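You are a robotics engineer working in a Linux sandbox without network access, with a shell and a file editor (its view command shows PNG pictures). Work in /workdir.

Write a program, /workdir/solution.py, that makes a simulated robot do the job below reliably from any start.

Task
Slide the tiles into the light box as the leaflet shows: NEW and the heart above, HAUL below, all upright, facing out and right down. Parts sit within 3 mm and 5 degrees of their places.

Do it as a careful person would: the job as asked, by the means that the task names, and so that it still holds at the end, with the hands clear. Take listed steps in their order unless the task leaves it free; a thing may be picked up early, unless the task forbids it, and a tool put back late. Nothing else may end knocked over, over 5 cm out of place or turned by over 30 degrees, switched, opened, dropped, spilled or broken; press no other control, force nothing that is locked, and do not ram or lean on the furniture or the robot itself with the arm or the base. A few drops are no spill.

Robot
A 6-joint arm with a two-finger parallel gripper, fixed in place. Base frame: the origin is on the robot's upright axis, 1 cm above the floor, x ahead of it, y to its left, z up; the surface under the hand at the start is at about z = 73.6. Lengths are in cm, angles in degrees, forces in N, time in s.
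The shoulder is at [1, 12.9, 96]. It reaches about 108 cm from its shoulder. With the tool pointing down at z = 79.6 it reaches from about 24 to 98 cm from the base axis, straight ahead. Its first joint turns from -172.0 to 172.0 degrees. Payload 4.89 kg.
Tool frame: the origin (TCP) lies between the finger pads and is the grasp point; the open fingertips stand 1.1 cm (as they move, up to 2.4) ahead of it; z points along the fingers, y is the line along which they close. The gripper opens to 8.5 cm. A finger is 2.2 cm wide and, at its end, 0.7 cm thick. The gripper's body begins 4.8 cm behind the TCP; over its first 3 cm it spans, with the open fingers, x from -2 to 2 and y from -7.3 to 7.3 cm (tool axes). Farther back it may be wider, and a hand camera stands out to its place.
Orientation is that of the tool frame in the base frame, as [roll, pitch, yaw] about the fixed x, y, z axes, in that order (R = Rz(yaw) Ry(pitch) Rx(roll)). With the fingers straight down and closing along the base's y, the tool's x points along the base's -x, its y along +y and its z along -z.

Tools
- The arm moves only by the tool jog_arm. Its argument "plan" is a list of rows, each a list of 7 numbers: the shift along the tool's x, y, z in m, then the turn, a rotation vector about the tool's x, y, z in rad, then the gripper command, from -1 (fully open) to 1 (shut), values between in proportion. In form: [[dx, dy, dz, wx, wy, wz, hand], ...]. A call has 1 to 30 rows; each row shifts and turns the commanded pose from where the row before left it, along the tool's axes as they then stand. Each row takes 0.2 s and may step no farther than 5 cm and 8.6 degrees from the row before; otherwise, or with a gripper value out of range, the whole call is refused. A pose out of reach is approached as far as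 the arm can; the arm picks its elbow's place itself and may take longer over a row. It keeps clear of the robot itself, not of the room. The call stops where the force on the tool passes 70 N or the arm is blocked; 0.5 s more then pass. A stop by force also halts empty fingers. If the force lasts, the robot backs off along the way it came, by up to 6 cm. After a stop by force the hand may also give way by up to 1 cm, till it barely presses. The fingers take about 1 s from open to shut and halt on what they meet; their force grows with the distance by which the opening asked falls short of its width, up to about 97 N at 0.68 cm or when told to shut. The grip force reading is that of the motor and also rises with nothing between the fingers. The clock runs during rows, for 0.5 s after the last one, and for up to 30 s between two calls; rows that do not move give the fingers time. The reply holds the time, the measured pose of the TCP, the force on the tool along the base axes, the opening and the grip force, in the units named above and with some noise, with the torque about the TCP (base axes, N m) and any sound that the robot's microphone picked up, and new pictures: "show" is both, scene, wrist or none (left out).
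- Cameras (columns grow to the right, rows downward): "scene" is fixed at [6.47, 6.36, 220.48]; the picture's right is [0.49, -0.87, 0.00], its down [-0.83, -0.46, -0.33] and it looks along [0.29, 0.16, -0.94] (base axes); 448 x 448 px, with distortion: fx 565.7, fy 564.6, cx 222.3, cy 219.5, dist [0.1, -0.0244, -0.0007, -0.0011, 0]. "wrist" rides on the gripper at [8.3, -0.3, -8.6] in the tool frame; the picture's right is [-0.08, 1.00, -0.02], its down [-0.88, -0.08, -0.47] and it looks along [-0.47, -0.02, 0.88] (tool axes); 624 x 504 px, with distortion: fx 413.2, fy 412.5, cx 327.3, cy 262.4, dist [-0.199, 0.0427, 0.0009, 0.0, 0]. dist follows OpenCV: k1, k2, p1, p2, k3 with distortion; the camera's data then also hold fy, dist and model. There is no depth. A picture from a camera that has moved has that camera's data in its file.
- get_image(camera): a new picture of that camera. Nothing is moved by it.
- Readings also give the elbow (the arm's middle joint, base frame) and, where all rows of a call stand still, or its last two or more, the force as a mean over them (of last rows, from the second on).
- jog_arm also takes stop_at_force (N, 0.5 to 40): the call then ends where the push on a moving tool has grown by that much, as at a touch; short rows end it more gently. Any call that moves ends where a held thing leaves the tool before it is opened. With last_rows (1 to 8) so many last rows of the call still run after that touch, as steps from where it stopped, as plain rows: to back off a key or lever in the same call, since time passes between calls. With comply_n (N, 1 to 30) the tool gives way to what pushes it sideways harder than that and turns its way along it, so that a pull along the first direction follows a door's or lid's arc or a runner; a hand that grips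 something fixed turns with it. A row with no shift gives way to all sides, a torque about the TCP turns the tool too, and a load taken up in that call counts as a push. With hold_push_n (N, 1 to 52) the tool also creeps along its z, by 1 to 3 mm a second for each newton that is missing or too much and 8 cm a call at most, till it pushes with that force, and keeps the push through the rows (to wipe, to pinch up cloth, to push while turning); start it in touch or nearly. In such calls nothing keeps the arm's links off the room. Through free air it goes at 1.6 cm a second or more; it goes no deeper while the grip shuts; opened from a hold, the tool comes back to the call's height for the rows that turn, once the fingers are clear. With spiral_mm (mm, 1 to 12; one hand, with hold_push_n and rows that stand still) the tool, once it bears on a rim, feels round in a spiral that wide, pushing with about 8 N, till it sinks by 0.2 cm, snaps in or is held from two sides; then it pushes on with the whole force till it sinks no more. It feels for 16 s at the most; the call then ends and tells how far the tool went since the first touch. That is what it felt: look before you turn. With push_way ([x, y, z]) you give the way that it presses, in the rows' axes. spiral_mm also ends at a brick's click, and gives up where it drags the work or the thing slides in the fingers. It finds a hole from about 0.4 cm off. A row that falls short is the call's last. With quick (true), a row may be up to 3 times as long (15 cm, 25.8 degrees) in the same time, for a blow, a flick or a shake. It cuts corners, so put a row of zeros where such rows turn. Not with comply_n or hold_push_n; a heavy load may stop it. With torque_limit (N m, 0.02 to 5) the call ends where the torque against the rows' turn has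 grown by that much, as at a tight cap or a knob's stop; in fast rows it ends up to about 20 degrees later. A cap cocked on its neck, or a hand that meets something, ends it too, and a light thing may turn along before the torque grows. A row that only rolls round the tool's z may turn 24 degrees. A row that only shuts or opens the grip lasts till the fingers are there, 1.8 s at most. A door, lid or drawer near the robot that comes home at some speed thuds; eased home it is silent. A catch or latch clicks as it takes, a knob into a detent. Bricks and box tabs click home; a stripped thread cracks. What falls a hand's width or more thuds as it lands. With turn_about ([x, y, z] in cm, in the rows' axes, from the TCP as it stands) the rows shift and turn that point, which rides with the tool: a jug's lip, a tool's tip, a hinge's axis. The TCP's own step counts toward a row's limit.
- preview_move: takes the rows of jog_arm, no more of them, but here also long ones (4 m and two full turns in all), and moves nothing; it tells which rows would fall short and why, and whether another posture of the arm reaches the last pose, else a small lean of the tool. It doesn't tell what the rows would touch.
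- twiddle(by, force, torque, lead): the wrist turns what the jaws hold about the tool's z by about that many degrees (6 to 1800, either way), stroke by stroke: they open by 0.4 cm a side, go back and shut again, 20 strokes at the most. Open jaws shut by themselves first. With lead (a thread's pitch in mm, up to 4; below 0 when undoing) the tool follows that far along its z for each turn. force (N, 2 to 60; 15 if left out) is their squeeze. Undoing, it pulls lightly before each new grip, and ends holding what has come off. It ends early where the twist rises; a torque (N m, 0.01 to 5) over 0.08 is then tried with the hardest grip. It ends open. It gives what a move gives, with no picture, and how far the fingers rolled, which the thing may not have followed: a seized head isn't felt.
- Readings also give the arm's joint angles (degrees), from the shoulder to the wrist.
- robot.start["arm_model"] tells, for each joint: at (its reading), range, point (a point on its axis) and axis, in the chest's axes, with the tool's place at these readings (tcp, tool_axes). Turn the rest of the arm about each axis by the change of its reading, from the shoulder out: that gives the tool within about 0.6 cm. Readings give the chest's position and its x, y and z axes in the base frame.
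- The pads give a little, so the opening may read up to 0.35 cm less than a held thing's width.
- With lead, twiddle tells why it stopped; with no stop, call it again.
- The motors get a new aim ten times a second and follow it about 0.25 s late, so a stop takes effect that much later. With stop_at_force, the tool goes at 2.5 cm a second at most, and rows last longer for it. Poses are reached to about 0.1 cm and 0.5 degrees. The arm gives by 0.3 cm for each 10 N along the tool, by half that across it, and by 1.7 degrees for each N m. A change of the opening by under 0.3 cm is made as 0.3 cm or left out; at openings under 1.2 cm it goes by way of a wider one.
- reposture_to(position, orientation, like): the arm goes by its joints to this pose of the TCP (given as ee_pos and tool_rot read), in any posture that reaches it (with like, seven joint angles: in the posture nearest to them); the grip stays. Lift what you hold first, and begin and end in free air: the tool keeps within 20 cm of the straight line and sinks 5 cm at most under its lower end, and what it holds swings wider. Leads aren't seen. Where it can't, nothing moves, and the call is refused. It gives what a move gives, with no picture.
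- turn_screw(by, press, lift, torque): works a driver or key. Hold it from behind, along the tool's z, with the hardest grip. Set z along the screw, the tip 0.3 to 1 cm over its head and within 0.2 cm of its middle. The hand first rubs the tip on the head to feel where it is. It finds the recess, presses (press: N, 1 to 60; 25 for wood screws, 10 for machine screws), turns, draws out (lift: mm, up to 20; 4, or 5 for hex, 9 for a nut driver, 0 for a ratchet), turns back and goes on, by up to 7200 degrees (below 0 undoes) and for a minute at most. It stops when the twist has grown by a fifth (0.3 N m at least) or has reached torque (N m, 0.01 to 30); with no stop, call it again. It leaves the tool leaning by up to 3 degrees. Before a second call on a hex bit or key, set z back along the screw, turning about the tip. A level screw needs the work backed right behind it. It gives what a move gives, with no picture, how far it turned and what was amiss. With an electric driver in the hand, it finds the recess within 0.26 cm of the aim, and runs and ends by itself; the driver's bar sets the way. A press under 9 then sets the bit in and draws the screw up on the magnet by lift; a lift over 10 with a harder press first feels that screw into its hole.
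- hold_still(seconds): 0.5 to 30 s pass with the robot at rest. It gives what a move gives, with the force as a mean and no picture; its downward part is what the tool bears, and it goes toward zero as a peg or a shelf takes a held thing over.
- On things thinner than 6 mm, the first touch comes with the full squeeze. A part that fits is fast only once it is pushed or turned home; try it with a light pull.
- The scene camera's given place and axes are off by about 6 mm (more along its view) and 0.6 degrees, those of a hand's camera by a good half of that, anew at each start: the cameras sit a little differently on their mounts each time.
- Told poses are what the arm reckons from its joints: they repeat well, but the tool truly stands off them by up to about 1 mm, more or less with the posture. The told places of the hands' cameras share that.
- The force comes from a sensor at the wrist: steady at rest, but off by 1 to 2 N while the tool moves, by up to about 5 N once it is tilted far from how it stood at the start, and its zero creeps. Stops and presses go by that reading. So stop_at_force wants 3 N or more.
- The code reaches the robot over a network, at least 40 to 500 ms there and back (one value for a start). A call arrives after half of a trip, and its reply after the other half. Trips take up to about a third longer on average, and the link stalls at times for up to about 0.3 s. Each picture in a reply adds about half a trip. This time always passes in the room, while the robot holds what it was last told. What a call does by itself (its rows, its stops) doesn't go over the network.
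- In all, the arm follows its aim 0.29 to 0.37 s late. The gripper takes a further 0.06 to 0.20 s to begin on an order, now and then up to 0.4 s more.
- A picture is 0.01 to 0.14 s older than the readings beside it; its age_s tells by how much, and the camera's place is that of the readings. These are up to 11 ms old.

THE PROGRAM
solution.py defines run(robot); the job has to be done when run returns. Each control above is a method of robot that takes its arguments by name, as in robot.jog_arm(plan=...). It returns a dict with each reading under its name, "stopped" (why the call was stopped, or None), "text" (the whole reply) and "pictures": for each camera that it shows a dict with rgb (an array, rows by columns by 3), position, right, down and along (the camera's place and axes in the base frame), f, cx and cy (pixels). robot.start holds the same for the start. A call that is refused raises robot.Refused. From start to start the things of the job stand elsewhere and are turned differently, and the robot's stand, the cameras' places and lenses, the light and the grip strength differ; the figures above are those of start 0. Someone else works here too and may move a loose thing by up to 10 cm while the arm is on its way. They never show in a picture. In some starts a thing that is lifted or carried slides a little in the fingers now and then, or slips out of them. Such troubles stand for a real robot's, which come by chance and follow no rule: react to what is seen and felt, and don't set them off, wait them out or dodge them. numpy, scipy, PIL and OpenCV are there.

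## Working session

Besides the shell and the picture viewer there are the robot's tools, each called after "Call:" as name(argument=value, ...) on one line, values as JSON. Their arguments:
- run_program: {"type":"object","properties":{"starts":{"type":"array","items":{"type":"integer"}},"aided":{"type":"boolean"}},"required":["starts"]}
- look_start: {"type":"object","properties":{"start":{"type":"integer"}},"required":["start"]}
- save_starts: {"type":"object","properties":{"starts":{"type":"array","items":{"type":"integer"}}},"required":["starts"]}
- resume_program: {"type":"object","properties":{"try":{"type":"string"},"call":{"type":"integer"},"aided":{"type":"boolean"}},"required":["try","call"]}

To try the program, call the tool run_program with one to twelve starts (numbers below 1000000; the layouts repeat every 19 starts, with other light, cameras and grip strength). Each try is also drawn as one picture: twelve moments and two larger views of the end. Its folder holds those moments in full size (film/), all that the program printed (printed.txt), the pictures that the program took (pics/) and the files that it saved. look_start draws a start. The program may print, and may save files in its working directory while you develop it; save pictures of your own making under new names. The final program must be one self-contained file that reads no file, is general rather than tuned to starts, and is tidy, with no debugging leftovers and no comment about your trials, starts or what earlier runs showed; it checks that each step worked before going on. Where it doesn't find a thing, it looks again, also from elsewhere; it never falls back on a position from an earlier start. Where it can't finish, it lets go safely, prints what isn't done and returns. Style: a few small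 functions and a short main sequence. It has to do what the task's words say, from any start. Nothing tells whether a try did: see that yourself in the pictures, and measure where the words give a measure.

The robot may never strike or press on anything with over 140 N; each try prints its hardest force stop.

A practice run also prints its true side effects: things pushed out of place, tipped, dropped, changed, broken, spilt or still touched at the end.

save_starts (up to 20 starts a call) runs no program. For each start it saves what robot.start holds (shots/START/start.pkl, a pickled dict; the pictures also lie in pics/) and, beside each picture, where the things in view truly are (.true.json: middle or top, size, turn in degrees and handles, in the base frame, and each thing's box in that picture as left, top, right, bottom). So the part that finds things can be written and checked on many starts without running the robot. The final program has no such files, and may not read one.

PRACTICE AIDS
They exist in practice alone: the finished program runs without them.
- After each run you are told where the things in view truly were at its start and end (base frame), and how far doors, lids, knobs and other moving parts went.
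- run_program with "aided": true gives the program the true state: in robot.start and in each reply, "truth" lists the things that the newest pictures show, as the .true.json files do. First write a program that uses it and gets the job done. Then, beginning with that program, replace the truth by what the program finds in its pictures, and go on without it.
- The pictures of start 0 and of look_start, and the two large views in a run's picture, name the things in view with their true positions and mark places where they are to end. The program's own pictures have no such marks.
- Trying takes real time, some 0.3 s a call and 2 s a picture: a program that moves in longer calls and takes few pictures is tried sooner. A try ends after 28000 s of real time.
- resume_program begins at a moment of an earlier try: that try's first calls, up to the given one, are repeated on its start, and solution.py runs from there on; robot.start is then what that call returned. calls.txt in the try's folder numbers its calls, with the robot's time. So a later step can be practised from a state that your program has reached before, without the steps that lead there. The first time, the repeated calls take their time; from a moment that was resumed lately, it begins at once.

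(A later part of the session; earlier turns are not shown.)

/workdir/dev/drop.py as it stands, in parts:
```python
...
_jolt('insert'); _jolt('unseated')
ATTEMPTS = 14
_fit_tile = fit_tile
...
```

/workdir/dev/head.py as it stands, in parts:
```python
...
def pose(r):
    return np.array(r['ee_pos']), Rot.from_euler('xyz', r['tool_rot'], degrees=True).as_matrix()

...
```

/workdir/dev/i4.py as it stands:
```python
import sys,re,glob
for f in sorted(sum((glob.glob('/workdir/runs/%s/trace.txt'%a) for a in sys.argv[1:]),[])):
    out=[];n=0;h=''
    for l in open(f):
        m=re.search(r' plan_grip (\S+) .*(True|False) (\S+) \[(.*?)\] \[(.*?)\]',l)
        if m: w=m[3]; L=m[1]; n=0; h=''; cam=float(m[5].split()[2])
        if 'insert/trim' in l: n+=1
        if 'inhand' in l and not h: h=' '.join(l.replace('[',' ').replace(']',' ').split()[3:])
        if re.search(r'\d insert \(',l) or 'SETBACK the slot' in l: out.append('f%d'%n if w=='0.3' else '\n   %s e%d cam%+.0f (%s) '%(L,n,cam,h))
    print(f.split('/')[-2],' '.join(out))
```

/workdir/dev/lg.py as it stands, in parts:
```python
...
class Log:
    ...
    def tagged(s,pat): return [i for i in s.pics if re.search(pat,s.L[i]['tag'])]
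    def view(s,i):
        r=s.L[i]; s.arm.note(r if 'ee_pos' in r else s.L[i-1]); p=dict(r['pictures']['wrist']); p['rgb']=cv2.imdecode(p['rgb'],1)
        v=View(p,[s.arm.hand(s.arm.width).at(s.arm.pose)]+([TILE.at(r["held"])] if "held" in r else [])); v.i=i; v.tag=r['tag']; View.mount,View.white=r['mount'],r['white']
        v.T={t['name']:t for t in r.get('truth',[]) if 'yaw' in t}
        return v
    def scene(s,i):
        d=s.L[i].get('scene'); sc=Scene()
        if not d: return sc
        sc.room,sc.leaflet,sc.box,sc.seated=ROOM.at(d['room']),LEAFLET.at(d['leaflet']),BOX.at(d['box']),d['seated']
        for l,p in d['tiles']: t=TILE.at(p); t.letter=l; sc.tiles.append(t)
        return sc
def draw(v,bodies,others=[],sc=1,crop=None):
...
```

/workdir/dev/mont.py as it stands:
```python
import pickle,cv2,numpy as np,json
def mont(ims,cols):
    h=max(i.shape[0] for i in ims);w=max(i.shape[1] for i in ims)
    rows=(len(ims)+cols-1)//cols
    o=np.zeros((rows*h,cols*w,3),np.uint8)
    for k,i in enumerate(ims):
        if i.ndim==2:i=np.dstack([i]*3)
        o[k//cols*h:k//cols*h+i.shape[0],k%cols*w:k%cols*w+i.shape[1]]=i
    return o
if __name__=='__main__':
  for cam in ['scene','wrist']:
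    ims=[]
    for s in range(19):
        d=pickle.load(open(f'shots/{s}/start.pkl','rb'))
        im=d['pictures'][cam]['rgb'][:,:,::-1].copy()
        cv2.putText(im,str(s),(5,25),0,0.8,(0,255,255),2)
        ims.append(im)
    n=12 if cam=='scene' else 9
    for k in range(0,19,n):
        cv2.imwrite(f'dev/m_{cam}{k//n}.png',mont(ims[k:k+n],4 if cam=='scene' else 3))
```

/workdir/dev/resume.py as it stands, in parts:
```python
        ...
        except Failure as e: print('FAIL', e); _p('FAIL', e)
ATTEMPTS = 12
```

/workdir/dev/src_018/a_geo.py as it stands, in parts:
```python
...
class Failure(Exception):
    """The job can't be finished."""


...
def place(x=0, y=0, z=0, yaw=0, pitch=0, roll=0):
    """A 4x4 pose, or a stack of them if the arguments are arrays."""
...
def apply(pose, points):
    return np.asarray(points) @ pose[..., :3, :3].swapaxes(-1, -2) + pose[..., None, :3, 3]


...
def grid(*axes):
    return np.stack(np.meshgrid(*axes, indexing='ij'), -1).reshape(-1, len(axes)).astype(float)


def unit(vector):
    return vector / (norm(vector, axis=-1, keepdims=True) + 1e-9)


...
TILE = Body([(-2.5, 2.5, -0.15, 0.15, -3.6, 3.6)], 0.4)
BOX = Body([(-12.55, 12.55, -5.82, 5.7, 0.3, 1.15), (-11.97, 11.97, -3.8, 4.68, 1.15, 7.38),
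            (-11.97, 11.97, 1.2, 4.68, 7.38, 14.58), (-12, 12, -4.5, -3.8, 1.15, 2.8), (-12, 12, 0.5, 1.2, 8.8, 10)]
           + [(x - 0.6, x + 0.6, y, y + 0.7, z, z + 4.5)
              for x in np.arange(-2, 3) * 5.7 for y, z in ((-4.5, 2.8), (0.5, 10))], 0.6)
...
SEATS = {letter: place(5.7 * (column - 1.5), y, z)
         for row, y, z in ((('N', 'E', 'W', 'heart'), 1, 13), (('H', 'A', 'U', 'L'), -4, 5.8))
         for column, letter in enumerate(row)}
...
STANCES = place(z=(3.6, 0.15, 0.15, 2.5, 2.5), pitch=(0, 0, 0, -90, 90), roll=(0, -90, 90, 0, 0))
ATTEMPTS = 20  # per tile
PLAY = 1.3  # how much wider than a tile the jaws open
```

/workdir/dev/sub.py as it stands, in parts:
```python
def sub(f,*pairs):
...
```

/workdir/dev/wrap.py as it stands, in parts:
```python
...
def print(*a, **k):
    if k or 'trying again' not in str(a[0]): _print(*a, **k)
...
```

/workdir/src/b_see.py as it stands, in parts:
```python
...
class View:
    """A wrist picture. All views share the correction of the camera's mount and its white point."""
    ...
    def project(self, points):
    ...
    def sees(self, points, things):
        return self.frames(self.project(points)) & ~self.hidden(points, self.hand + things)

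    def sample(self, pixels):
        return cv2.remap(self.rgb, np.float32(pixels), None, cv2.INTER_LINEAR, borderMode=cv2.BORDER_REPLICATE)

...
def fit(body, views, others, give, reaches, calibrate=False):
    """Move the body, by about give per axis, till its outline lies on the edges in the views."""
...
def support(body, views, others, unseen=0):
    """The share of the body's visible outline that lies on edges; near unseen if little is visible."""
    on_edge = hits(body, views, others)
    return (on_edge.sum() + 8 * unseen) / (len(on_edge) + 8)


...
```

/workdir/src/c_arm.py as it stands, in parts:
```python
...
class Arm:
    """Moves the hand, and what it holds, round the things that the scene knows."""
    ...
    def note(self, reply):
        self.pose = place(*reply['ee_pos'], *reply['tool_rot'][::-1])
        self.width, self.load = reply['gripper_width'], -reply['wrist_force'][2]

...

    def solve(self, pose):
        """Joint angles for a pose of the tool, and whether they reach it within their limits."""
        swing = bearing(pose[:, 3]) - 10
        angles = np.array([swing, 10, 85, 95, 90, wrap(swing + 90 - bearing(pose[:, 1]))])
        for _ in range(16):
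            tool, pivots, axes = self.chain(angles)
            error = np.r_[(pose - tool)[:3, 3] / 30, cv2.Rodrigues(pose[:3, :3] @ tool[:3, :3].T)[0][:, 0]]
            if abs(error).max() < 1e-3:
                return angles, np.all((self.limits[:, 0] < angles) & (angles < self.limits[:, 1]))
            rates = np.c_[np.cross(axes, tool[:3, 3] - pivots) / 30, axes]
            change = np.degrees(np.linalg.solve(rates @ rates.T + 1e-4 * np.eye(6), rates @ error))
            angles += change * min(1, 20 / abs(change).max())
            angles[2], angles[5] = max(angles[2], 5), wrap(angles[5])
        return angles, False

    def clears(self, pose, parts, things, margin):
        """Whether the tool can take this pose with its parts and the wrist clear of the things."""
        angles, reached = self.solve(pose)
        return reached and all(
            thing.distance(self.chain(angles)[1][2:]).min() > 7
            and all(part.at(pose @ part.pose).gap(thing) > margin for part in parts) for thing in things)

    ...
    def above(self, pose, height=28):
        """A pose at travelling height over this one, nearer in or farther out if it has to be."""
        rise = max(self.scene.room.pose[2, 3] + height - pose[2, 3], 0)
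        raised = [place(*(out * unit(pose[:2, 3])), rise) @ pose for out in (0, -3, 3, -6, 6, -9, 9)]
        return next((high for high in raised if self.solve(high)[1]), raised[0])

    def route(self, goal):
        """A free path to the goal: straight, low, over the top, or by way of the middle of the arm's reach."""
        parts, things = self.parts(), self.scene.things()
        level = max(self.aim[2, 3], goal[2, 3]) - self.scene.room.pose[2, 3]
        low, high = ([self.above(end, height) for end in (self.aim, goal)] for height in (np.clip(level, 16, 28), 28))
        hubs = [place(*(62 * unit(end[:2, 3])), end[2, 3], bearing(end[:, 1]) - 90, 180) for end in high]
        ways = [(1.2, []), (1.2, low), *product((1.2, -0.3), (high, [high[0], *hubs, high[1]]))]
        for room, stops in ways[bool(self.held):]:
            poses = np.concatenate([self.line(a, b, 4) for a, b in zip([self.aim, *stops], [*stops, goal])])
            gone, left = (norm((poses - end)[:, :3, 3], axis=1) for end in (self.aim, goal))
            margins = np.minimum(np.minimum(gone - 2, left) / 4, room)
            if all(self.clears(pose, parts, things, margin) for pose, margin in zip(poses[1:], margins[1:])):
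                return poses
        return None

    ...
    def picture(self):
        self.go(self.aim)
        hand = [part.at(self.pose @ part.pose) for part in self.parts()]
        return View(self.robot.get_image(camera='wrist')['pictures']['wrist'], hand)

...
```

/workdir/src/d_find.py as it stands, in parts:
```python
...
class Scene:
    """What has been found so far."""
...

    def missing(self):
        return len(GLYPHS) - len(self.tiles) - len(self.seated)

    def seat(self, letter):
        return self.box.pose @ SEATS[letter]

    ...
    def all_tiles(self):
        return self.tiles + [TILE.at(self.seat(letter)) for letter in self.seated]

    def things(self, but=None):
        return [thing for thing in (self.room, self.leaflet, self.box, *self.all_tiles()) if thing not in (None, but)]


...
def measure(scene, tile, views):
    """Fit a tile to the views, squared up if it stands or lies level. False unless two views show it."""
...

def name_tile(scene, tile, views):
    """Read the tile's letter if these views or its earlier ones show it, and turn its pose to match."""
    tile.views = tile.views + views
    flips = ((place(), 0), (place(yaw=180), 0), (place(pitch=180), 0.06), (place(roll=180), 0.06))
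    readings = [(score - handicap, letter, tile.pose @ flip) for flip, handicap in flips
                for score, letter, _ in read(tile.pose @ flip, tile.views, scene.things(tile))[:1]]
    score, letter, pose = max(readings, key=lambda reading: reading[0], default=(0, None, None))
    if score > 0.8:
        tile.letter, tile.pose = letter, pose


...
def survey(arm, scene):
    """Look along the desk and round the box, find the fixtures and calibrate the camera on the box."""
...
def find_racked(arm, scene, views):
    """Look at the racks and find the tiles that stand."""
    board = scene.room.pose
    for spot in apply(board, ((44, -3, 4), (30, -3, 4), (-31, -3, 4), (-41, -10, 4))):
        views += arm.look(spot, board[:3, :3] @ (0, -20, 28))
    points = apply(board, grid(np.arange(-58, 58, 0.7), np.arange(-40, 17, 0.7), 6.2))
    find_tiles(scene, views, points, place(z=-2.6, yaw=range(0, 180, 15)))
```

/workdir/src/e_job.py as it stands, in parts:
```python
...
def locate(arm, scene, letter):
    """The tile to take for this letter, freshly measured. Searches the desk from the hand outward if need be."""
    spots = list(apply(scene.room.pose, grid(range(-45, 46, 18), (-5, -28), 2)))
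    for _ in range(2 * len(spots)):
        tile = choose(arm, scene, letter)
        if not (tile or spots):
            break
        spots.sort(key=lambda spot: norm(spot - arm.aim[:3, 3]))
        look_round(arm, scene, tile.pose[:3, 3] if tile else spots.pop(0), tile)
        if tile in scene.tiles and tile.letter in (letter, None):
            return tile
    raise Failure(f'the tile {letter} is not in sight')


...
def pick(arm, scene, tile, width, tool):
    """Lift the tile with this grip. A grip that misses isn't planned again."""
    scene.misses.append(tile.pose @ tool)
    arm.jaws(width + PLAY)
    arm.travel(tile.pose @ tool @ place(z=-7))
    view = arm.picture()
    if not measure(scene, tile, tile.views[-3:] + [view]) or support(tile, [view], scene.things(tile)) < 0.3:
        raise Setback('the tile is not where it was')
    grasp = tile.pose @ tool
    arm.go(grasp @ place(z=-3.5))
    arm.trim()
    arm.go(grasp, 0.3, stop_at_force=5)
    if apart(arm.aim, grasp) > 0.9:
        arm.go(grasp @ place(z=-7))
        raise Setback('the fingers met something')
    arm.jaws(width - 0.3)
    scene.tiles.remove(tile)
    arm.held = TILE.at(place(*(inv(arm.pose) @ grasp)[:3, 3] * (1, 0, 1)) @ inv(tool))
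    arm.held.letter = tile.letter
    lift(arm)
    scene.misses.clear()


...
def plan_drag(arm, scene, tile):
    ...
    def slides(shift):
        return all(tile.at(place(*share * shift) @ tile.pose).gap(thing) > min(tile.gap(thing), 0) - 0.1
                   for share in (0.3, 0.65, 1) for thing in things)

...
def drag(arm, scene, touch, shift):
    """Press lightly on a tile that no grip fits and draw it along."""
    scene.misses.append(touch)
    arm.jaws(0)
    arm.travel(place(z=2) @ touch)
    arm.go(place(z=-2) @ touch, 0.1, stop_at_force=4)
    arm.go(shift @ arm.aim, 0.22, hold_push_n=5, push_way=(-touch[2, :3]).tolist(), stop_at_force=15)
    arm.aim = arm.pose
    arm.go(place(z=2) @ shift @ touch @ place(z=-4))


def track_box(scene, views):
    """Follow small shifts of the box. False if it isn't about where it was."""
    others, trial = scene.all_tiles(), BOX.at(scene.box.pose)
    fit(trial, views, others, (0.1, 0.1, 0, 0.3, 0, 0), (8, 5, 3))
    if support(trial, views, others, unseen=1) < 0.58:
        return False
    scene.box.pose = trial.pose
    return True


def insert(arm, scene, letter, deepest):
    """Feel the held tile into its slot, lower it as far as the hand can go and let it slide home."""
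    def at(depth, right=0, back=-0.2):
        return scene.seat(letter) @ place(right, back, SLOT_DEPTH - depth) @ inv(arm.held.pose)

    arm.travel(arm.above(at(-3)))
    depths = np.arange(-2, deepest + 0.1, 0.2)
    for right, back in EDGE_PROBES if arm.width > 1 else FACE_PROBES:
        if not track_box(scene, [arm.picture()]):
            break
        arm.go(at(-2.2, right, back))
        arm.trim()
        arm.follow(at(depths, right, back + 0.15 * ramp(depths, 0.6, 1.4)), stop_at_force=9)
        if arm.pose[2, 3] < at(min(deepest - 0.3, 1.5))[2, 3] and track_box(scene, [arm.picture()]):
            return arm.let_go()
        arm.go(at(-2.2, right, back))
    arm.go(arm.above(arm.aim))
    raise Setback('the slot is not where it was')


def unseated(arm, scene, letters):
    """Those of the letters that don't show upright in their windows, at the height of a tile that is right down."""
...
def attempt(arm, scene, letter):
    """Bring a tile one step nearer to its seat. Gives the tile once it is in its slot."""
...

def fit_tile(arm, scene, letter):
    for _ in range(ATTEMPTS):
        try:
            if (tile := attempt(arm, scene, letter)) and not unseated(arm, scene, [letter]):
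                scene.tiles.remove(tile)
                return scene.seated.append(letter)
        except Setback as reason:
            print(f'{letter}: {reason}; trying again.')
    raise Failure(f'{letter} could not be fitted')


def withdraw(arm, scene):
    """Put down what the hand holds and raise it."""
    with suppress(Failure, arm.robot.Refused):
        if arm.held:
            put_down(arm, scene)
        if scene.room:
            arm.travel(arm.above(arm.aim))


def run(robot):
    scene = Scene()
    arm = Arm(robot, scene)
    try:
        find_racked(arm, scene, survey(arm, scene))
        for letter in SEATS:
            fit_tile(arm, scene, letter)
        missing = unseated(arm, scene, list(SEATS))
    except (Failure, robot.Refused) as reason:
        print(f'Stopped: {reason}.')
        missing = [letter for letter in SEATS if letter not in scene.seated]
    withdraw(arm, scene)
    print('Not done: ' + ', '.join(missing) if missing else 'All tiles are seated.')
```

Call:
resume_program(try="023_start3039", call=125, aided=true)

```text
start 3039: the program ran to its end; ended at 1180 s after 306 calls; force stops 0; side effects: none; picture: runs/026_start3039/film.png
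truly, at the start (base frame, cm): light box middle [40.2, 35.1, 82.9], turned -49.0 degrees; letter n tile middle [75.2, 28.1, 79.3], turned -39.0 degrees; letter e tile middle [11.7, 66.1, 79.3], turned 135.0 degrees; letter w tile middle [87.4, 15.9, 79.3], turned 146.0 degrees; heart tile middle [8.3, 60.6, 79.3], turned 141.0 degrees; letter h tile middle [69.0, 20.3, 79.3], turned -39.0 degrees; letter a tile middle [75.2, 15.3, 79.3], turned 141.0 degrees; letter u tile middle [13.8, 56.2, 79.3], turned 141.0 degrees; letter l tile middle [25.3, 57.8, 79.3], turned 141.0 degrees; letter o tile middle [19.1, 62.8, 79.3], turned -39.0 degrees; title sign leaflet middle [30.3, 68.9, 89.0], turned -39.0 degrees
truly, at the end (base frame, cm): light box middle [40.2, 35.1, 82.9], turned -49.0 degrees; letter n tile middle [35.4, 42.2, 88.7], turned -49.0 degrees; letter e tile middle [39.2, 37.9, 88.7], turned -49.0 degrees; letter w tile middle [51.9, 20.6, 78.5], turned 21.0 degrees; heart tile middle [46.6, 29.2, 88.5], turned -49.0 degrees; letter h tile middle [69.0, 20.3, 79.3], turned -39.0 degrees; letter a tile middle [75.2, 15.3, 79.3], turned 141.0 degrees; letter u tile middle [13.8, 56.2, 79.3], turned 141.0 degrees; letter l tile middle [25.3, 57.8, 79.3], turned 141.0 degrees; pink backdrop board middle [49.2, 44.5, 76.0], turned -39.0 degrees; title sign leaflet middle [30.3, 68.9, 89.0], turned -39.0 degrees; letter o tile middle [19.1, 62.8, 79.3], turned -39.0 degrees
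FAIL W could not be fitted
t 1179.9 calls 307 cpu 288 MB 350 ['N', 'E', 'heart']
```

```bash
cd /workdir; r=$(ls -d runs/* | tail -1); grep -E "SETBACK|plan_|FAIL|Error| insert \(" $r/trace.txt | cut -c1-230 | sed 's/   */ /g' | head -24
```

```text
 489.0 68 plan_drag (array([ 48.58, -1.45, 0.24, -86.72, -0.51, -179.99]), array([ 48.58, -1.46, 0.23, -165.57, 14. , 175.32]), array([ 6., -0., 0.])) [5s]
 523.9 79 plan_drag (array([ 48.59, -1.55, 0.29, -90. , -0. , 179.86]), array([ 48.59, -1.55, 0.28, 180. , -40. , -51.46]), array([ 6., -0., 0.])) [6s]
 557.5 90 plan_drag (array([ 48.6 , -1.48, 0.16, -90. , -0. , -179.98]), array([ 48.6 , -1.48, 0.15, -180. , 40. , 128.54]), array([ 6., -0., 0.])) [5s]
 624.5 113 plan_drag (array([ 50.34, -1.48, 0.1 , -90. , -0. , 179.79]), array([ 50.33, -3.49, 0.09, -149.32, 27.03, -178.92]), array([ 5.8 , -1.55, 0. ])) [5s]
 691.8 136 plan_drag (array([ 51.42, -1.44, 0.08, -90. , -0. , 179.84]), array([ 51.43, -1.44, 0.07, -160. , 0. , -141.46]), array([2.12, 2.12, 0. ])) [5s]
 722.9 147 plan_drag (array([ 51.44, -1.5 , 0.12, -90. , -0. , 179.95]), array([ 51.44, -3.51, 0.12, -165.57, 14. , 175.32]), array([3. , 5.2, 0. ])) [5s]
 759.7 158 plan_drag (array([ 51.46, -1.48, 0.11, -90. , -0. , 179.97]), array([ 51.47, 0.52, 0.1 , -149.32, -27.03, -59.01]), array([3. , 5.2, 0. ])) [5s]
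 794.1 169 plan_drag (array([ 51.46, -1.47, 0.09, -90. , -0. , 179.84]), array([ 50.16, -1.47, 0.09, -160. , 0. , -96.46]), array([3. , 5.2, 0. ])) [5s]
 827.5 180 plan_drag (array([ 51.53, -1.48, 0.07, -90. , -0. , -180. ]), array([ 50.23, -1.48, 0.07, 160. , 0. , 83.54]), array([3. , 5.2, 0. ])) [5s]
 879.5 193 plan_grip W [ 51.62 -1.44 0.07 -90. -0. 179.81] False 7.2 [-0. 1. -0.] [1. 0. 0.] [2s]
 930.1 217 plan_grip W [ 29.99 -26.97 -0.76 -90. 0. -179.97] True 5 [ 0. 0.71 -0.71] [-0. 0.71 0.71] [0s]
 947.7 229 SETBACK the way is not free
1073.8 262 FAIL W could not be fitted
1129.6 280 plan_grip heart [-41.99 -12.97 3.56 0. 0. 179.59] True 0.3 [ 0. 0. -1.] [-1. 0. -0.] [0s]
1174.9 304 insert (<<run_path>.Body object at 0x7f37977abed0>, ('heart', 4.8)) [1s]
```

```bash
cd /workdir; awk '$2>=222 && $2<=232' runs/026_start3039/trace.txt | cut -c1-200 | sed 's/   */ /g'; grep -c "way is not free" runs/01[68]*/trace.txt runs/023*/trace.txt | grep -v ":0"; cd dev; export OMP_NUM_THREADS=1; cat > m8.py <<'E'
from lg import *
G=Log('026_start3039'); k=[i for i in G.pics if i>229][0]; S=G.scene(k); arm=G.arm; arm.scene=S
G.view(k); H=inv(arm.pose)@G.L[k]['held']; arm.note(G.L[228]); arm.aim=arm.pose; arm.held=TILE.at(H); arm.opening=4.7
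g=S.seat('W')@place(0,-.2,8.2)@inv(H); goal=arm.above(g); print(arm.solve(arm.aim),arm.solve(g),arm.solve(goal),goal[:3,3],g[:3,3])
c=arm.clears
def cl(p,parts,things,m):
    r=c(p,parts,things,m)
    if not r: print(p[:3,3],arm.solve(p),m,[i for i,t in enumerate(things) if not c(p,parts,[t],m)][:3])
    return r
arm.clears=cl; print(arm.route(goal) is None)
E
python3 m8.py
```

```text
 938.2 222 _run/pick/trim/go 2 [52.06, 0.13, 79.18] [179.8, 44.7, -128.4] [-0.9, -0.1, -0.9] 6.33 
 941.6 223 _run/pick/go 13 [53.55, 1.95, 76.9] [179.9, 44.8, -128.3] [-1.0, 0.2, -0.3] 6.33 stopped in row 13: the force on the tool changed b 
 943.1 224 _run/pick/jaws/go 2 [53.53, 1.87, 77.09] [180.0, 45.1, -128.3] [-1.9, 0.7, 5.4] 5.0 
 944.2 225 _run/pick/lift/go 2 [53.52, 1.94, 77.31] [-180.0, 44.9, -128.3] [-0.9, 0.4, -1.4] 5.0 
 945.3 226 _run/pick/lift/go 2 [53.52, 1.94, 77.85] [-180.0, 44.9, -128.3] [-1.0, 0.3, -1.4] 5.0 
 946.4 227 _run/pick/lift/go 2 [53.52, 1.93, 78.47] [-180.0, 44.9, -128.3] [-1.1, 0.0, -1.4] 5.0 
 947.7 228 _run/pick/lift/go 3 [53.53, 1.94, 79.9] [-180.0, 44.9, -128.3] [-0.9, 0.2, -1.7] 5.0 
 947.7 229 SETBACK the way is not free
 955.0 229 _run/survey/sweep/travel 26 [55.74, 11.49, 108.97] [-179.8, 18.0, -167.0] [-0.3, -0.2, -0.6] 5.0 
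 956.1 230 _run/survey/sweep/picture/go 2 [55.74, 11.48, 108.97] [-179.9, 18.0, -167.0] [-0.3, 0.1, -0.7] 5.0 
 956.1 231 PIC _run/survey/sweep/picture w[ 27.25 -19.97 29.77] y103 t63
 956.1 231 inhand [-0.09 -0.08 0.02] 0.0 63.0
 958.9 232 _run/survey/sweep/travel 9 [49.75, 26.27, 108.93] [179.9, 18.1, -149.3] [-0.2, -0.7, -0.8] 5.0 
runs/023_start3057/trace.txt:1
(array([-37.52,  23.5 , 142.71, 167.  ,  45.1 , -88.88]), True) (array([ 16.69, -11.66, 144.74, 175.12,  72.73, 162.67]), True) (array([ 18.74, -10.68, 137.76, 169.57,  74.11, 164.25]), True) [ 43.58  33.92 103.73] [ 41.21  32.07 100.4 ]
[ 53.25   2.83 103.73] (array([-35.21, -14.61, 130.06, 123.06,  48.13, -78.69]), False) 1.2 [0, 1, 2]
[ 53.25   2.83 103.73] (array([-35.21, -14.61, 130.06, 123.06,  48.13, -78.69]), False) 1.2 [0, 1, 2]
[ 48.93  38.08 103.73] (array([ 28.05,  10.64,  93.89, 104.53,  90.  , 167.09]), False) 1.2 [0, 1, 2]
[ 53.25   2.83 103.73] (array([-35.21, -14.61, 130.06, 123.06,  48.13, -78.69]), False) -0.3 [0, 1, 2]
[ 48.93  38.08 103.73] (array([ 28.05,  10.64,  93.89, 104.53,  90.  , 167.09]), False) -0.3 [0, 1, 2]
True
```

```bash
cd /workdir; grep -B3 "way is not free" runs/023_start3057/trace.txt | cut -c1-200 | sed 's/   */ /g'; cd dev; export OMP_NUM_THREADS=1; cat > m9.py <<'E'
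from lg import *
R=[]
for run in sorted(glob.glob('../runs/01[23]*/log.pkl'))[:14]:
    G=Log(run.split('/')[2]); J=np.array([r['joint angles'] for r in G.L if 'joint angles' in r]); 
    print(run[8:21],J[:,1].min(),[(i,r['joint angles'][1],r['joint angles'][3]) for i,r in enumerate(G.L) if 'out of reach' in r['text']][:4])
print(G.arm.limits.T)
E
python3 m9.py
```

```text
 249.2 90 pick/jaws/go 2 [23.01, 72.35, 82.06] [179.8, -0.3, -41.6] [-0.1, 0.6, 0.6] 0.29 
 251.0 91 pick/go 5 [23.03, 72.37, 85.09] [179.8, -0.3, -41.6] [-0.4, 0.2, -0.7] 0.29 
 251.0 92 INJECT box insert
 251.0 92 SETBACK the way is not free
012_start1/lo -12.5 []
012_start10/l -8.6 []
012_start15/l -12.4 []
012_start17/l -9.8 []
012_start2/lo -19.1 []
012_start3/lo -12.8 []
012_start5/lo -13.2 []
012_start8/lo -12.7 [(227, -9.6, 125.5)]
013_start2001 -17.2 []
013_start2002 -12.8 []
013_start2003 -13.0 [(275, -9.7, 125.6), (276, -10.3, 126.1)]
013_start2004 -13.0 []
013_start2005 -12.6 []
013_start2006 -11.4 [(154, 64.3, 1.1)]
[[-160.  -13.   12.  -56. -160. -165.]
 [ 160.  102.  154.  263.  160.  165.]]
```

```bash
cd /workdir/dev && export OMP_NUM_THREADS=1 && python3 - <<'E'
from sub import sub
sub('src/c_arm.py',
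'def solve(self, pose):','def solve(self, pose, slack=0):',
'np.all((self.limits[:, 0] < angles) & (angles < self.limits[:, 1]))','abs(angles - np.clip(angles, *self.limits.T)).max() <= slack',
'def clears(self, pose, parts, things, margin):','def clears(self, pose, parts, things, margin, slack=0):',
'angles, reached = self.solve(pose)','angles, reached = self.solve(pose, slack)',
'self.clears(pose, parts, things, margin) for','self.clears(pose, parts, things, margin, slack=3) for')
sub('src/e_job.py','(0.3, 0.65, 1)','(0.12, 0.3, 0.65, 1)','hold_push_n=5,','hold_push_n=7,')
E
python3 m8.py | tail -1 2>&1; sed -i 's/def cl(p,parts,things,m):/def cl(p,parts,things,m,slack):/; s/r=c(p,parts,things,m)/r=c(p,parts,things,m,slack)/' m8.py; python3 m8.py | tail -2; for r in ../runs/023*; do echo $r $(grep -oE "SETBACK.*|INJECT.*|plan_drag" $r/trace.txt | sed 's/SETBACK the //' | sort | uniq -c | tr -s ' \n' ' '); done; python3 i4.py '023*' | tail -12
```

```text
(array([-37.52,  23.5 , 142.71, 167.  ,  45.1 , -88.88]), True) (array([ 16.69, -11.66, 144.74, 175.12,  72.73, 162.67]), True) (array([ 18.74, -10.68, 137.76, 169.57,  74.11, 164.25]), True) [ 43.58  33.92 103.73] [ 41.21  32.07 100.4 ]
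[ 52.98   3.72 103.73] (array([-32.37, -16.22, 131.66, 128.87,  52.03, -68.82]), False) 1.2 [0, 1, 2]
False
../runs/023_start3003 2 INJECT 1 INJECT box insert 2 slot is not where it was 3 tile is not in the fingers
../runs/023_start3007 2 INJECT 2 tile is not in the fingers
../runs/023_start3014 2 INJECT 1 INJECT box unseated 1 fingers met something 4 tile is not in the fingers 3 tile is not where it was
../runs/023_start3021 2 INJECT 2 tile is not in the fingers
../runs/023_start3026 2 INJECT 1 INJECT box insert 1 slot is not where it was 2 tile is not in the fingers
../runs/023_start3039 1 INJECT 4 fingers met something 2 plan_drag 1 slot is not where it was 8 tile is not in the fingers 5 tile is not where it was
../runs/023_start3040 2 INJECT 1 INJECT box insert 1 slot is not where it was 2 tile is not in the fingers
../runs/023_start3049 2 INJECT 1 INJECT box insert 1 INJECT box unseated 1 slot is not where it was 2 tile is not in the fingers
../runs/023_start3057 2 INJECT 1 INJECT box insert 5 tile is not in the fingers 1 way is not free
../runs/023_start3071 2 INJECT 1 plan_drag 2 tile is not in the fingers
023_start3039 f1 f1 f0 f1 f1 f1
023_start3040 f1 f1 f0 f1 f1 f1 
   A e1 cam-1 (0.01 0.2 -0.04 -0.5 1.0)  f1 f1
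023_start3049 
   N e3 cam-1 (0.02 0.12 0.03 0.5 0.0)  f1 f0 f1 f1 f1 f1 f1 f1
023_start3057 f1 f7 
   W e1 cam+1 (0.02 0.1 -0.18 0.8 1.0)  f1 
   H e1 cam+1 (0.07 0.08 -0.07 -0.1 1.0)  
   A e1 cam-1 (0.01 0.02 -0.12 0.4 0.0)  
   U e1 cam+1 (0.09 0.01 -0.11 -0.4 0.0)  f1
023_start3071 f1 
   E e1 cam+1 (-0.01 0.01 0.02 -0.0 0.0)  f1 f1 f1 f1 f1 f1Traceback (most recent call last):
  File "/workdir/dev/m8.py", line 10, in <module>
    arm.clears=cl; print(arm.route(goal) is None)
                         ~~~~~~~~~^^^^^^
  File "/workdir/src/c_arm.py", line 137, in route
    if all(self.clears(pose, parts, things, margin, slack=3) for pose, margin in zip(poses[1:], margins[1:])):
       ~~~^^^^^^^^^^^^^^^^^^^^^^^^^^^^^^^^^^^^^^^^^^^^^^^^^^^^^^^^^^^^^^^^^^^^^^^^^^^^^^^^^^^^^^^^^^^^^^^^^^^
  File "/workdir/src/c_arm.py", line 137, in <genexpr>
    if all(self.clears(pose, parts, things, margin, slack=3) for pose, margin in zip(poses[1:], margins[1:])):
           ~~~~~~~~~~~^^^^^^^^^^^^^^^^^^^^^^^^^^^^^^^^^^^^^^
TypeError: cl() got an unexpected keyword argument 'slack'
```

```bash
cd /workdir/dev; for s in 3003 3014 3057; do echo == $s; grep -E "SETBACK|INJECT|plan_|left the tool" ../runs/023_start$s/trace.txt | sed 's/   */ /g; s/stopped in//; s/the held thing.*//; s/\[[0-9]*s\]//' | grep -v "not in the fingers" | awk '/plan_grip/{sub(/\] \[[^]]*\] *$/,"]")} {$1=""; print}' | cut -c1-130; done
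```

```text
== 3003
 50 plan_grip N [ 38.55 -6.43 3.63 -0. 0. 179.56] True 0.3 [ 0. 0. -1.]
 80 plan_grip E [-42.97 -13.02 3.59 0. -0. -0.05] True 0.3 [ 0. 0. -1.]
 116 plan_grip W [-42.99 -4.55 3.59 -0. 0. 179.97] True 0.3 [ 0. 0. -1.]
 125 INJECT
 146 plan_grip W [-42.88 -8.46 1.56 -90. 0. 178.7 ] False 5 [ 0. 0.82 -0.57]
 180 plan_grip W [ 16.93 -20.53 -0.63 -87.76 0.17 179.66] True 5 [ 0. 0.71 -0.71]
 209 plan_grip heart [45.81 1.89 3.66 0. -0. -1.73] True 0.3 [ 0.21 0. -0.98]
 238 plan_grip H [ -26.97 -4.53 3.64 0. -0. -179.99] True 0.3 [ 0. 0. -1.]
 247 INJECT
 268 plan_grip H [-26.13 -8.87 1.59 -90. 0. 175.13] False 5 [ 0. 0.71 -0.71]
 289 plan_grip H [ 17.08 -16.9 2.79 0. 0. -179.71] True 0.3 [ 0. 0. -1.]
 318 plan_grip A [-35.93 -15.62 3.66 0. -0. 17.07] True 0.3 [ 0. 0. -1.]
 346 plan_grip U [ 30.56 3.53 3.67 0. 0. -179.91] True 0.3 [ 0. 0. -1.]
 355 INJECT box insert
 360 SETBACK the slot is not where it was
 480 SETBACK the slot is not where it was
 520 plan_grip U [ 17.44 -16.95 2.73 -0. 0. 179.5 ] True 0.3 [ 0. 0. -1.]
 549 plan_grip L [32.53 -8.68 3.62 0. 0. 7.64] True 0.3 [ 0. 0. -1.]
 558 insert/travel 17 [79.96, -6.06, 98.9] [179.9, 0.3, 136.8] [0.4, 0.4, -0.8] 0.0 row 4:
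 567 plan_grip L [32.58 -8.66 3.69 -0. -0. 7.48] True 0.3 [ 0. 0. -1.]
== 3014
 46 plan_grip N [-42.93 -4.46 3.6 -0. -0. -0.14] True 0.3 [ 0. 0. -1.]
 55 INJECT
 84 plan_grip None [-21.06 -8.58 0.13 90. 0. 2.37] False 7.2 [ 0.21 -0.98 0. ]
 92 SETBACK the fingers met something
 98 plan_grip None [-21.08 -8.56 0.2 90. 0. 2.65] False 7.2 [ 0.42 -0.91 0. ]
 123 plan_grip None [ 17.1 -16.91 -0.67 90. 0. -179.27] False 5 [ 0. -0.71 -0.71]
 131 pick/go 5 [57.0, 20.87, 79.53] [-179.7, -44.8, -130.4] [4.0, -1.2, 0.6] 4.67 row 5:
 155 plan_grip None [ 17.18 -16.83 -0.7 90. 0. -178.93] False 5 [ 0. -0.71 -0.71]
 181 plan_grip N [ 16.95 -16.85 2.81 0. 0. 179.9 ] True 0.3 [ 0. 0. -1.]
 202 INJECT box unseated
 238 plan_grip E [-27.32 -9.41 1.1 -75.9 0.19 179.83] False 5 [ 0. 0.82 -0.57]
 259 plan_grip E [ 16.93 -17.08 2.76 0. 0. -179.59] True 0.3 [ 0. 0. -1.]
 289 plan_grip W [31.71 1.68 3.71 0. 0. -2.04] True 0.3 [ 0. 0. -1.]
 318 plan_grip heart [ -34.97 -12.96 3.67 -0. 0. -179.98] True 0.3 [ 0. 0. -1.]
 326 INJECT
 335 plan_grip heart [ -34.98 -13.08 3.58 -0. -0. -179.54] True 0.3 [-0. 0. -1.]
 365 plan_grip H [-42.95 -12.95 3.66 0. 0. 179.95] True 0.3 [ 0. 0. -1.]
 374 insert/travel 30 [13.09, 58.98, 103.49] [180.0, 0.0, -52.6] [1.2, 0.4, 1.2] 0.0 row 8:
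 395 plan_grip None [ -54.52 -10.27 0.27 90. -0. -110.44] False 5 [ 0. -0.98 0.21]
 400 SETBACK the tile is not where it was
 406 plan_grip None [ -54.52 -10.27 0.23 90. -0. -110.4 ] False 5 [ 0. -0.98 0.21]
 410 SETBACK the tile is not where it was
 416 plan_grip None [ -54.53 -10.28 0.25 90. -0. -110.5 ] False 5 [ 0. -0.91 0.42]
 442 plan_grip None [ 16.98 -16.91 -0.66 90. 0. -179.89] False 5 [ 0. -0.71 -0.71]
 482 plan_grip H [ 16.92 -20.5 -0.63 -90. 0. 179.99] True 5 [ 0. 0.71 -0.71]
 486 SETBACK the tile is not where it was
 493 plan_grip H [ 16.93 -20.53 -0.64 -90. 0. -179.98] False 5 [ 0. 0.82 -0.57]
 514 plan_grip H [ 16.87 -17.25 2.66 -0. 0. -179.97] True 0.3 [ 0. 0. -1.]
 543 plan_grip A [38.53 -6.47 3.66 -0. -0. -0.18] True 0.3 [ 0. 0. -1.]
 571 plan_grip U [46.52 3.48 3.69 0. -0. 0.11] True 0.3 [ 0. 0. -1.]
 599 plan_grip L [ 30.55 -6.47 3.66 -0. 0. 179.83] True 0.3 [ 0. 0. -1.]
== 3057
 53 plan_grip N [-43.05 -4.36 3.52 -0. -0. 179.8 ] True 0.3 [ 0. 0. -1.]
 83 plan_grip E [ -43.03 -12.88 3.51 0. -0. -179.97] True 0.3 [ 0. 0. -1.]
 92 INJECT box insert
 92 SETBACK the way is not free
 179 plan_grip W [ 30.46 3.56 3.58 -0. 0. -179.99] True 0.3 [ 0. 0. -1.]
 188 insert/travel 30 [83.22, 33.45, 102.6] [-179.8, -0.2, -42.0] [-0.5, 0.7, -0.4] 0.0 row 7:
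 209 plan_grip W [ 28.67 -1.92 0.94 -77.41 -0.33 -178.08] True 5 [ 0. 0.82 -0.57]
 239 plan_grip heart [38.62 -8.32 3.58 0. -0. -1.97] True 0.3 [ 0. 0. -1.]
 268 plan_grip H [46.47 3.56 3.58 0. -0. 0.1 ] True 5 [ 0. 0.71 -0.71]
 301 plan_grip A [ 30.47 -6.67 3.57 -4.98 0. 179.76] True 0.3 [ 0. 0. -1.]
 310 INJECT
 331 plan_grip None [ 30.2 -2.86 1.02 103.81 0.42 -179.94] False 5 [ 0. -1. -0.]
 340 put_down 17 [83.22, 29.79, 90.57] [179.6, 13.4, 48.3] [-1.2, -0.3, -0.4] 4.68 row 4:
 365 plan_grip None [ 30.33 -2.74 1. 103.7 0.21 179.67] False 5 [ 0. -1. -0.]
 390 plan_grip None [ 30.03 -26.9 -0.73 90. 0. -179.87] False 5 [ 0. -0.71 -0.71]
 399 put_down 27 [67.63, 22.82, 90.56] [-180.0, 9.1, -95.4] [-0.1, -0.3, 0.4] 4.72 row 16:
 426 plan_grip A [ 23.41 -18.34 -0.21 -90.61 -10.77 64.12] False 7.2 [-0.71 0.71 -0. ]
 447 plan_grip A [ 29.96 -26.93 -0.72 -90. -0. -30.98] True 5 [ 0. 0.71 -0.71]
 475 plan_grip U [-35.04 -12.87 3.57 -0. 0. -0.09] True 0.3 [ 0. 0. -1.]
 484 INJECT
 505 plan_grip U [-13.04 -8.11 0.08 -90. -0. -3.9 ] False 5 [ 0. 1. -0.]
 528 plan_grip U [ 30.02 -26.99 -0.75 -90. 0. 179.35] True 5 [ 0. 0.71 -0.71]
 558 plan_grip L [-27.04 -4.36 3.59 -0. 0. -0.11] True 0.3 [ 0. 0. -1.]
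```

View /workdir/runs/023_start3057/film.png

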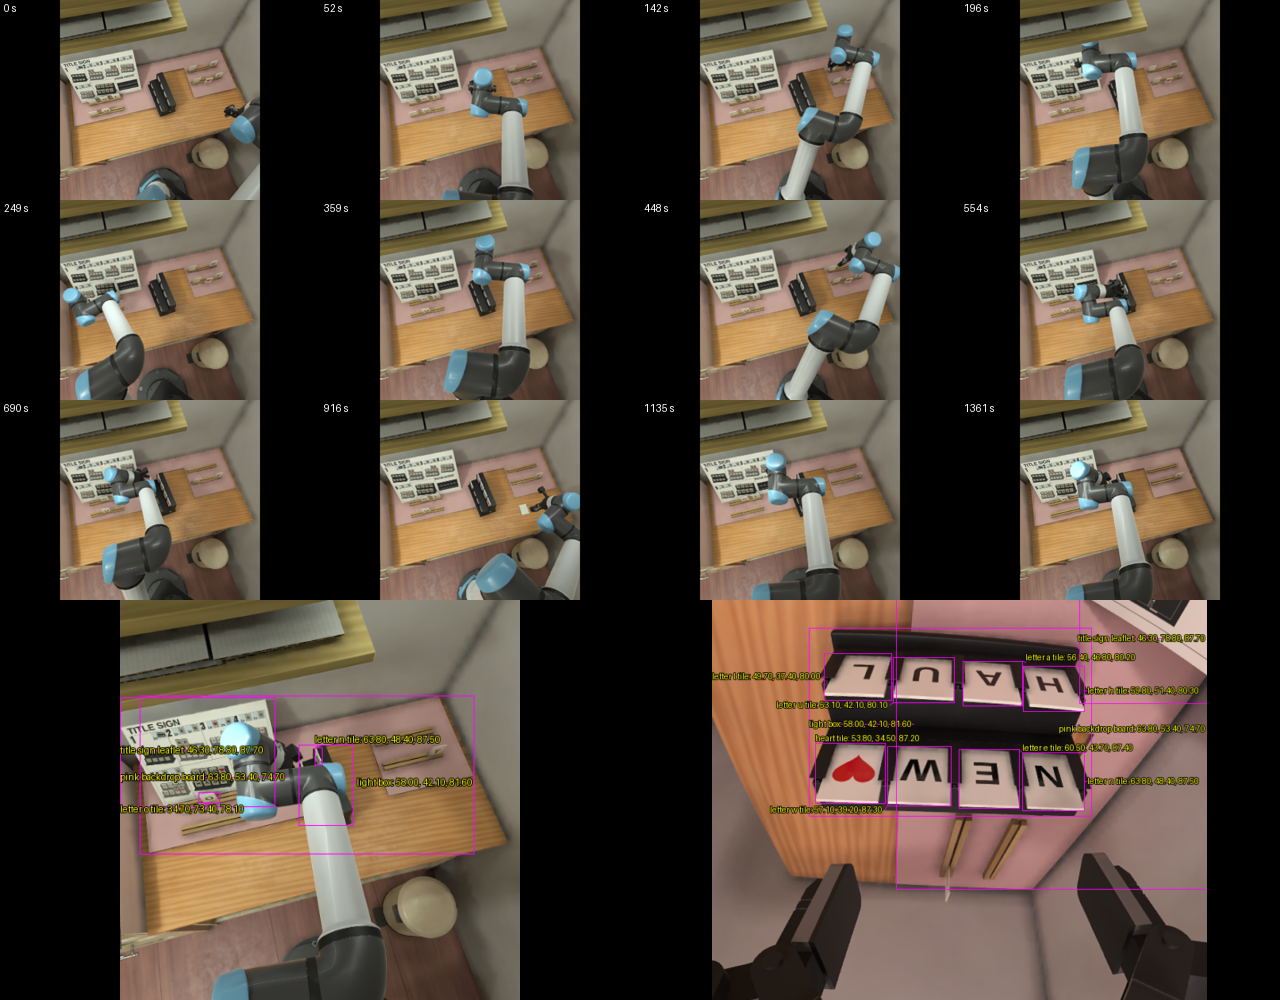

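```bash
cd /workdir/dev; export OMP_NUM_THREADS=1; grep inhand ../runs/023_start3003/trace.txt | awk '$2>=355 && $2<=480' | awk 'NR<=13||NR%5==0' | cut -c8-70 | tr -s ' ' | tr '\n' ';'; echo; grep inhand ../runs/023_start3057/trace.txt | awk '$2>=92 && $2<=170' | cut -c8-70| tr -s ' ' | tr '\n' ';'; echo; grep -h -B1 "tile is not where" ../runs/0{16,18,23}*/trace.txt | grep measure | sed 's/   */ /g' | cut -c1-140; python3 - <<'E'
from lg import *
G=Log('023_start3014'); ims=[]
for i in (399,409,485):
    v=G.view(i); S=G.scene(i); ims.append(draw(v,S.tiles,S.things(),.7))
cv2.imwrite('a.png',mont(ims,3))
E
```

```text
 358 inhand [-0.07 -0.05 -0.71] 0.2 0.0; 362 inhand [-0. 0.04 -0.72] -0.3 18.0; 365 inhand [-0.06 0.05 -0.65] -0.2 18.0; 368 inhand [-0.26 -0.02 -0.94] -0.2 15.0; 371 inhand [-0.23 0.03 -0.91] -0.1 15.0; 374 inhand [-0.26 0.01 -0.97] -0.1 15.0; 377 inhand [-0.23 0.02 -0.92] -0.5 12.0; 380 inhand [-0.34 0.01 -1.15] 0.2 10.0; 383 inhand [-0.19 0.01 -1.2 ] -0.2 22.0; 387 inhand [-0.4 -0.03 -1.21] 0.0 8.0; 390 inhand [-0.37 -0.06 -1.15] -0.1 4.0; 396 inhand [-0.42 -0.01 -1.16] 0.2 5.0; 402 inhand [-0.39 -0.03 -1.2 ] 0.1 4.0; 414 inhand [-0.43 -0.02 -1.17] 0.1 4.0; 444 inhand [-0.34 -0.02 -1.18] 0.3 4.0; 474 inhand [-0.38 -0.05 -1.13] -0.2 4.0;
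 94 inhand [ 0.11 0.02 -0.03] -0.1 18.0; 97 inhand [ 0.1 -0.07 0. ] -0.1 18.0; 100 inhand [ 0.07 -0.04 -0.08] -0.1 18.0; 103 inhand [ 0.09 -0.04 -0.03] 0.2 18.0; 106 inhand [ 0.05 0.02 -0.01] 0.1 18.0; 109 inhand [ 0.11 0.03 -0.06] -0.2 13.0; 112 inhand [ 0.07 -0.02 -0.03] -0.2 13.0; 115 inhand [ 0.25 -0.03 -0.45] -0.2 15.0; 118 inhand [ 0.22 0.07 -0.38] -0.2 16.0; 121 inhand [ 0.26 0.01 -0.39] 0.4 2.0; 127 inhand [ 0.25 -0.05 -0.32] -0.1 2.0; 133 inhand [ 0.28 0.05 -0.39] -0.1 2.0; 139 inhand [ 0.23 0.04 -0.41] -0.1 2.0; 145 inhand [ 0.28 -0.01 -0.43] -0.5 2.0; 151 inhand [ 0.22 0.04 -0.35] -0.5 2.0; 157 inhand [ 0.25 -0.02 -0.39] 0.0 2.0; 163 inhand [ 0.26 0.06 -0.41] 0.5 1.0;
 319.9 95 measure (True, None, array([-15.12, -22.65, -0.61, 90. , -0. , -25.69]), [0.84, 0.89, 0.91, 0.3]) [0s]
 948.6 400 measure (True, None, array([ -54.54, -10.27, 0.27, 90. , -0. , -110.22]), [0.86, 0.7, 0.88, 0.26]) [0s]
 973.2 410 measure (True, None, array([ -54.52, -10.28, 0.26, 90. , -0. , -110.4 ]), [0.88, 0.7, 0.89, 0.2]) [0s]
1153.8 486 measure (True, 'H', array([ 16.92, -20.5 , -0.62, -90. , 0. , -179.95]), [0.89, 0.89, 0.89, 0.0]) [0s]
1915.5 749 measure (True, None, array([ 30.08, -26.99, -1.12, 90. , -0. , 179.36]), [0.62, 0.89, 0.89, 0.3]) [0s]
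2041.2 807 measure (True, None, array([ 30.1 , -26.94, -1.12, 90. , -0. , -179.93]), [0.62, 0.89, 0.89, 0.22]) [0s]
2167.2 865 measure (True, None, array([ 29.92, -26.99, -1.11, 90.25, -0.18, -179.78]), [0.64, 0.89, 0.89, 0.19]) [0s]
2509.7 1020 measure (True, None, array([ 29.93, -27.05, -1.15, 90. , -0. , 179.95]), [0.6, 0.89, 0.89, 0.22]) [0s]
2532.0 1030 measure (True, None, array([ 29.92, -27.08, -1.11, 90. , 0. , 179.95]), [0.89, 0.89, 0.89, 0.23]) [0s]
```

View /workdir/dev/a.png

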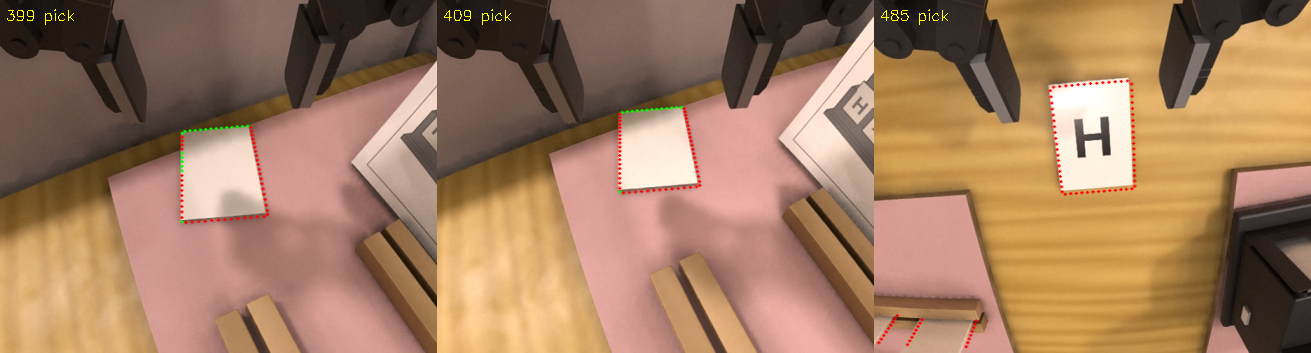

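```bash
cd /workdir/dev && export OMP_NUM_THREADS=1 && python3 - <<'E'
from sub import sub
sub('src/e_job.py',
'''    view = arm.picture()
    if not measure(scene, tile, tile.views[-3:] + [view]) or support(tile, [view], scene.things(tile)) < 0.3:
''','''    if not track_tile(scene, tile, arm.picture()):
''',
('def track_box','def insert('),'')
sub('src/d_find.py',
'def name_tile(','''def track_tile(scene, tile, view):
    """Refine a tile's pose with a close view. False if that doesn't show it about where it was."""
    others, trial = scene.things(tile), tile.at(tile.pose)
    fit(trial, [view], others, (0.05, 0.05, 0.05, 0, 0, 0), (5, 3))
    return support(trial, [view], others) > 0.35 and measure(scene, tile, tile.views[-3:] + [view])


def track_box(scene, views):
    """Follow small shifts of the box. False if it isn't about where it was."""
    others, trial = scene.all_tiles(), BOX.at(scene.box.pose)
    fit(trial, views, others, (0.1, 0.1, 0, 0.3, 0, 0), (8, 5, 3))
    if support(trial, views, others, unseen=1) < 0.58:
        return False
    scene.box.pose = trial.pose
    return True


def name_tile(''')
E
cat > n1.py <<'E'
from lg import *
from multiprocessing import Pool
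def one(run):
    G=Log(os.path.basename(run)); R=[]; rng=np.random.default_rng(0)
    for i in G.tagged('^pick'):
        v=G.view(i); S=G.scene(i); t=min(S.tiles,key=lambda t:norm((t.pose-G.arm.pose@place(z=11))[:3,3])); o=S.things(t); r=[]
        for d in (np.zeros(2),unit(rng.normal(size=2))*rng.uniform(1,6)):
            tr=t.at(place(*d)@t.pose); s0=support(tr,[v],o); fit(tr,[v],o,(.05,.05,.05,0,0,0),(5,3)); r+=[s0,support(tr,[v],o)]
        R.append(r)
    return R
R=np.array(sum(Pool(2).map(one,sorted(glob.glob('../runs/023*')+glob.glob('../runs/018*'))),[])); print(len(R),np.percentile(R,[0,1,5,50,90,95,100],axis=0).T)
E
python3 n1.py
```

```text
288 [[0.   0.12 0.25 0.82 0.9  0.9  0.92]
 [0.59 0.65 0.72 0.89 0.9  0.91 0.92]
 [0.   0.   0.   0.07 0.27 0.34 0.83]
 [0.   0.   0.   0.13 0.41 0.7  0.88]]
```

```bash
cd /workdir/dev && export OMP_NUM_THREADS=1 && python3 - <<'E'
from sub import sub
sub('src/d_find.py','others) > 0.35 and measure','others) > 0.45 and measure',
'''    def missing(self):
''','''    def to_do(self):
        return [letter for letter in SEATS if letter not in self.seated]

    def missing(self):
        """How many tiles, spares included, haven't been found."""
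''')
sub('src/a_geo.py','ATTEMPTS = 20  # per tile','ROUNDS, ATTEMPTS = 2, 16  # through all tiles; per tile and round',
'''"""The job can't be finished."""''','''"""A part of the job can't be done."""''')
sub('src/e_job.py',
('def fit_tile(','def withdraw('),'''def fit_tile(arm, scene, letter):
    """Work on one tile till it shows in its window, or leave it for later."""
    for _ in range(ATTEMPTS):
        try:
            if (tile := attempt(arm, scene, letter)) and not unseated(arm, scene, [letter]):
                scene.tiles.remove(tile)
                scene.seated.append(letter)
                return
        except Setback as reason:
            print(f'{letter}: {reason}; trying again.')
        except Failure as reason:
            print(f'{letter}: {reason}.')
            return


def fill_box(arm, scene):
    """Fit the remaining tiles in the leaflet's order, then check all windows."""
    for letter in scene.to_do():
        fit_tile(arm, scene, letter)
    for letter in unseated(arm, scene, scene.seated):
        scene.seated.remove(letter)


''',
('def run(',None),'''def run(robot):
    scene = Scene()
    arm = Arm(robot, scene)
    try:
        find_racked(arm, scene, survey(arm, scene))
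        for _ in range(ROUNDS):
            if scene.to_do():
                fill_box(arm, scene)
    except (Failure, robot.Refused) as reason:
        print(f'Stopped: {reason}.')
    withdraw(arm, scene)
    print('Not seated: ' + ', '.join(scene.to_do()) if scene.to_do() else 'All tiles are seated.')
''',
"raise Failure(f'the tile {letter} is not in sight')","raise Failure('the tile is not in sight')")
sub('dev/drop.py',('ATTEMPTS = 14',None),'ATTEMPTS = 12\n')
E
cat > n2.py <<'E'
from lg import *
from multiprocessing import Pool
def one(run):
    G=Log(os.path.basename(run)); ids=G.tagged('^survey|^find_racked'); k=[i for i in G.pics if i not in ids]
    if not k: return
    V=[G.view(i) for i in ids if i<k[0]]; S=G.scene(k[0]); G.view(k[0])
    P=apply(S.leaflet.pose,grid(np.arange(29.7,0,-.1),0,np.arange(-21,21,.1))[:,::-1]); A=[]
    for v in V:
        ok=v.sees(P,[S.box]+S.tiles).reshape(297,420); im=v.sample(v.project(P).reshape(297,420,2))/View.white
        if ok.mean()>.3: im=im/np.percentile(im[ok],80); im[~ok]=np.nan; A.append(im)
    return int(run.split('start')[1])%19,np.nanmedian(A,0)
import warnings; warnings.simplefilter('ignore')
R=dict(filter(None,Pool(2).map(one,sorted(glob.glob('../runs/01[368]*')))))
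A=np.array([R[k] for k in sorted(R)]); M=np.nanmedian(A,0); D=np.nanmax(np.nan_to_num((A[...,0]-A[...,1])),0); print(len(A))
cv2.imwrite('a.png',np.hstack([np.nan_to_num(M)[...,::-1]*230,np.dstack([D*700]*3),np.nan_to_num(np.nanstd(A,0))*900]).clip(0,255))
E
python3 n2.py
```

```text
19[ WARN:0@238.306] global loadsave.cpp:1063 imwrite_ Unsupported depth image for selected encoder is fallbacked to CV_8U.
```

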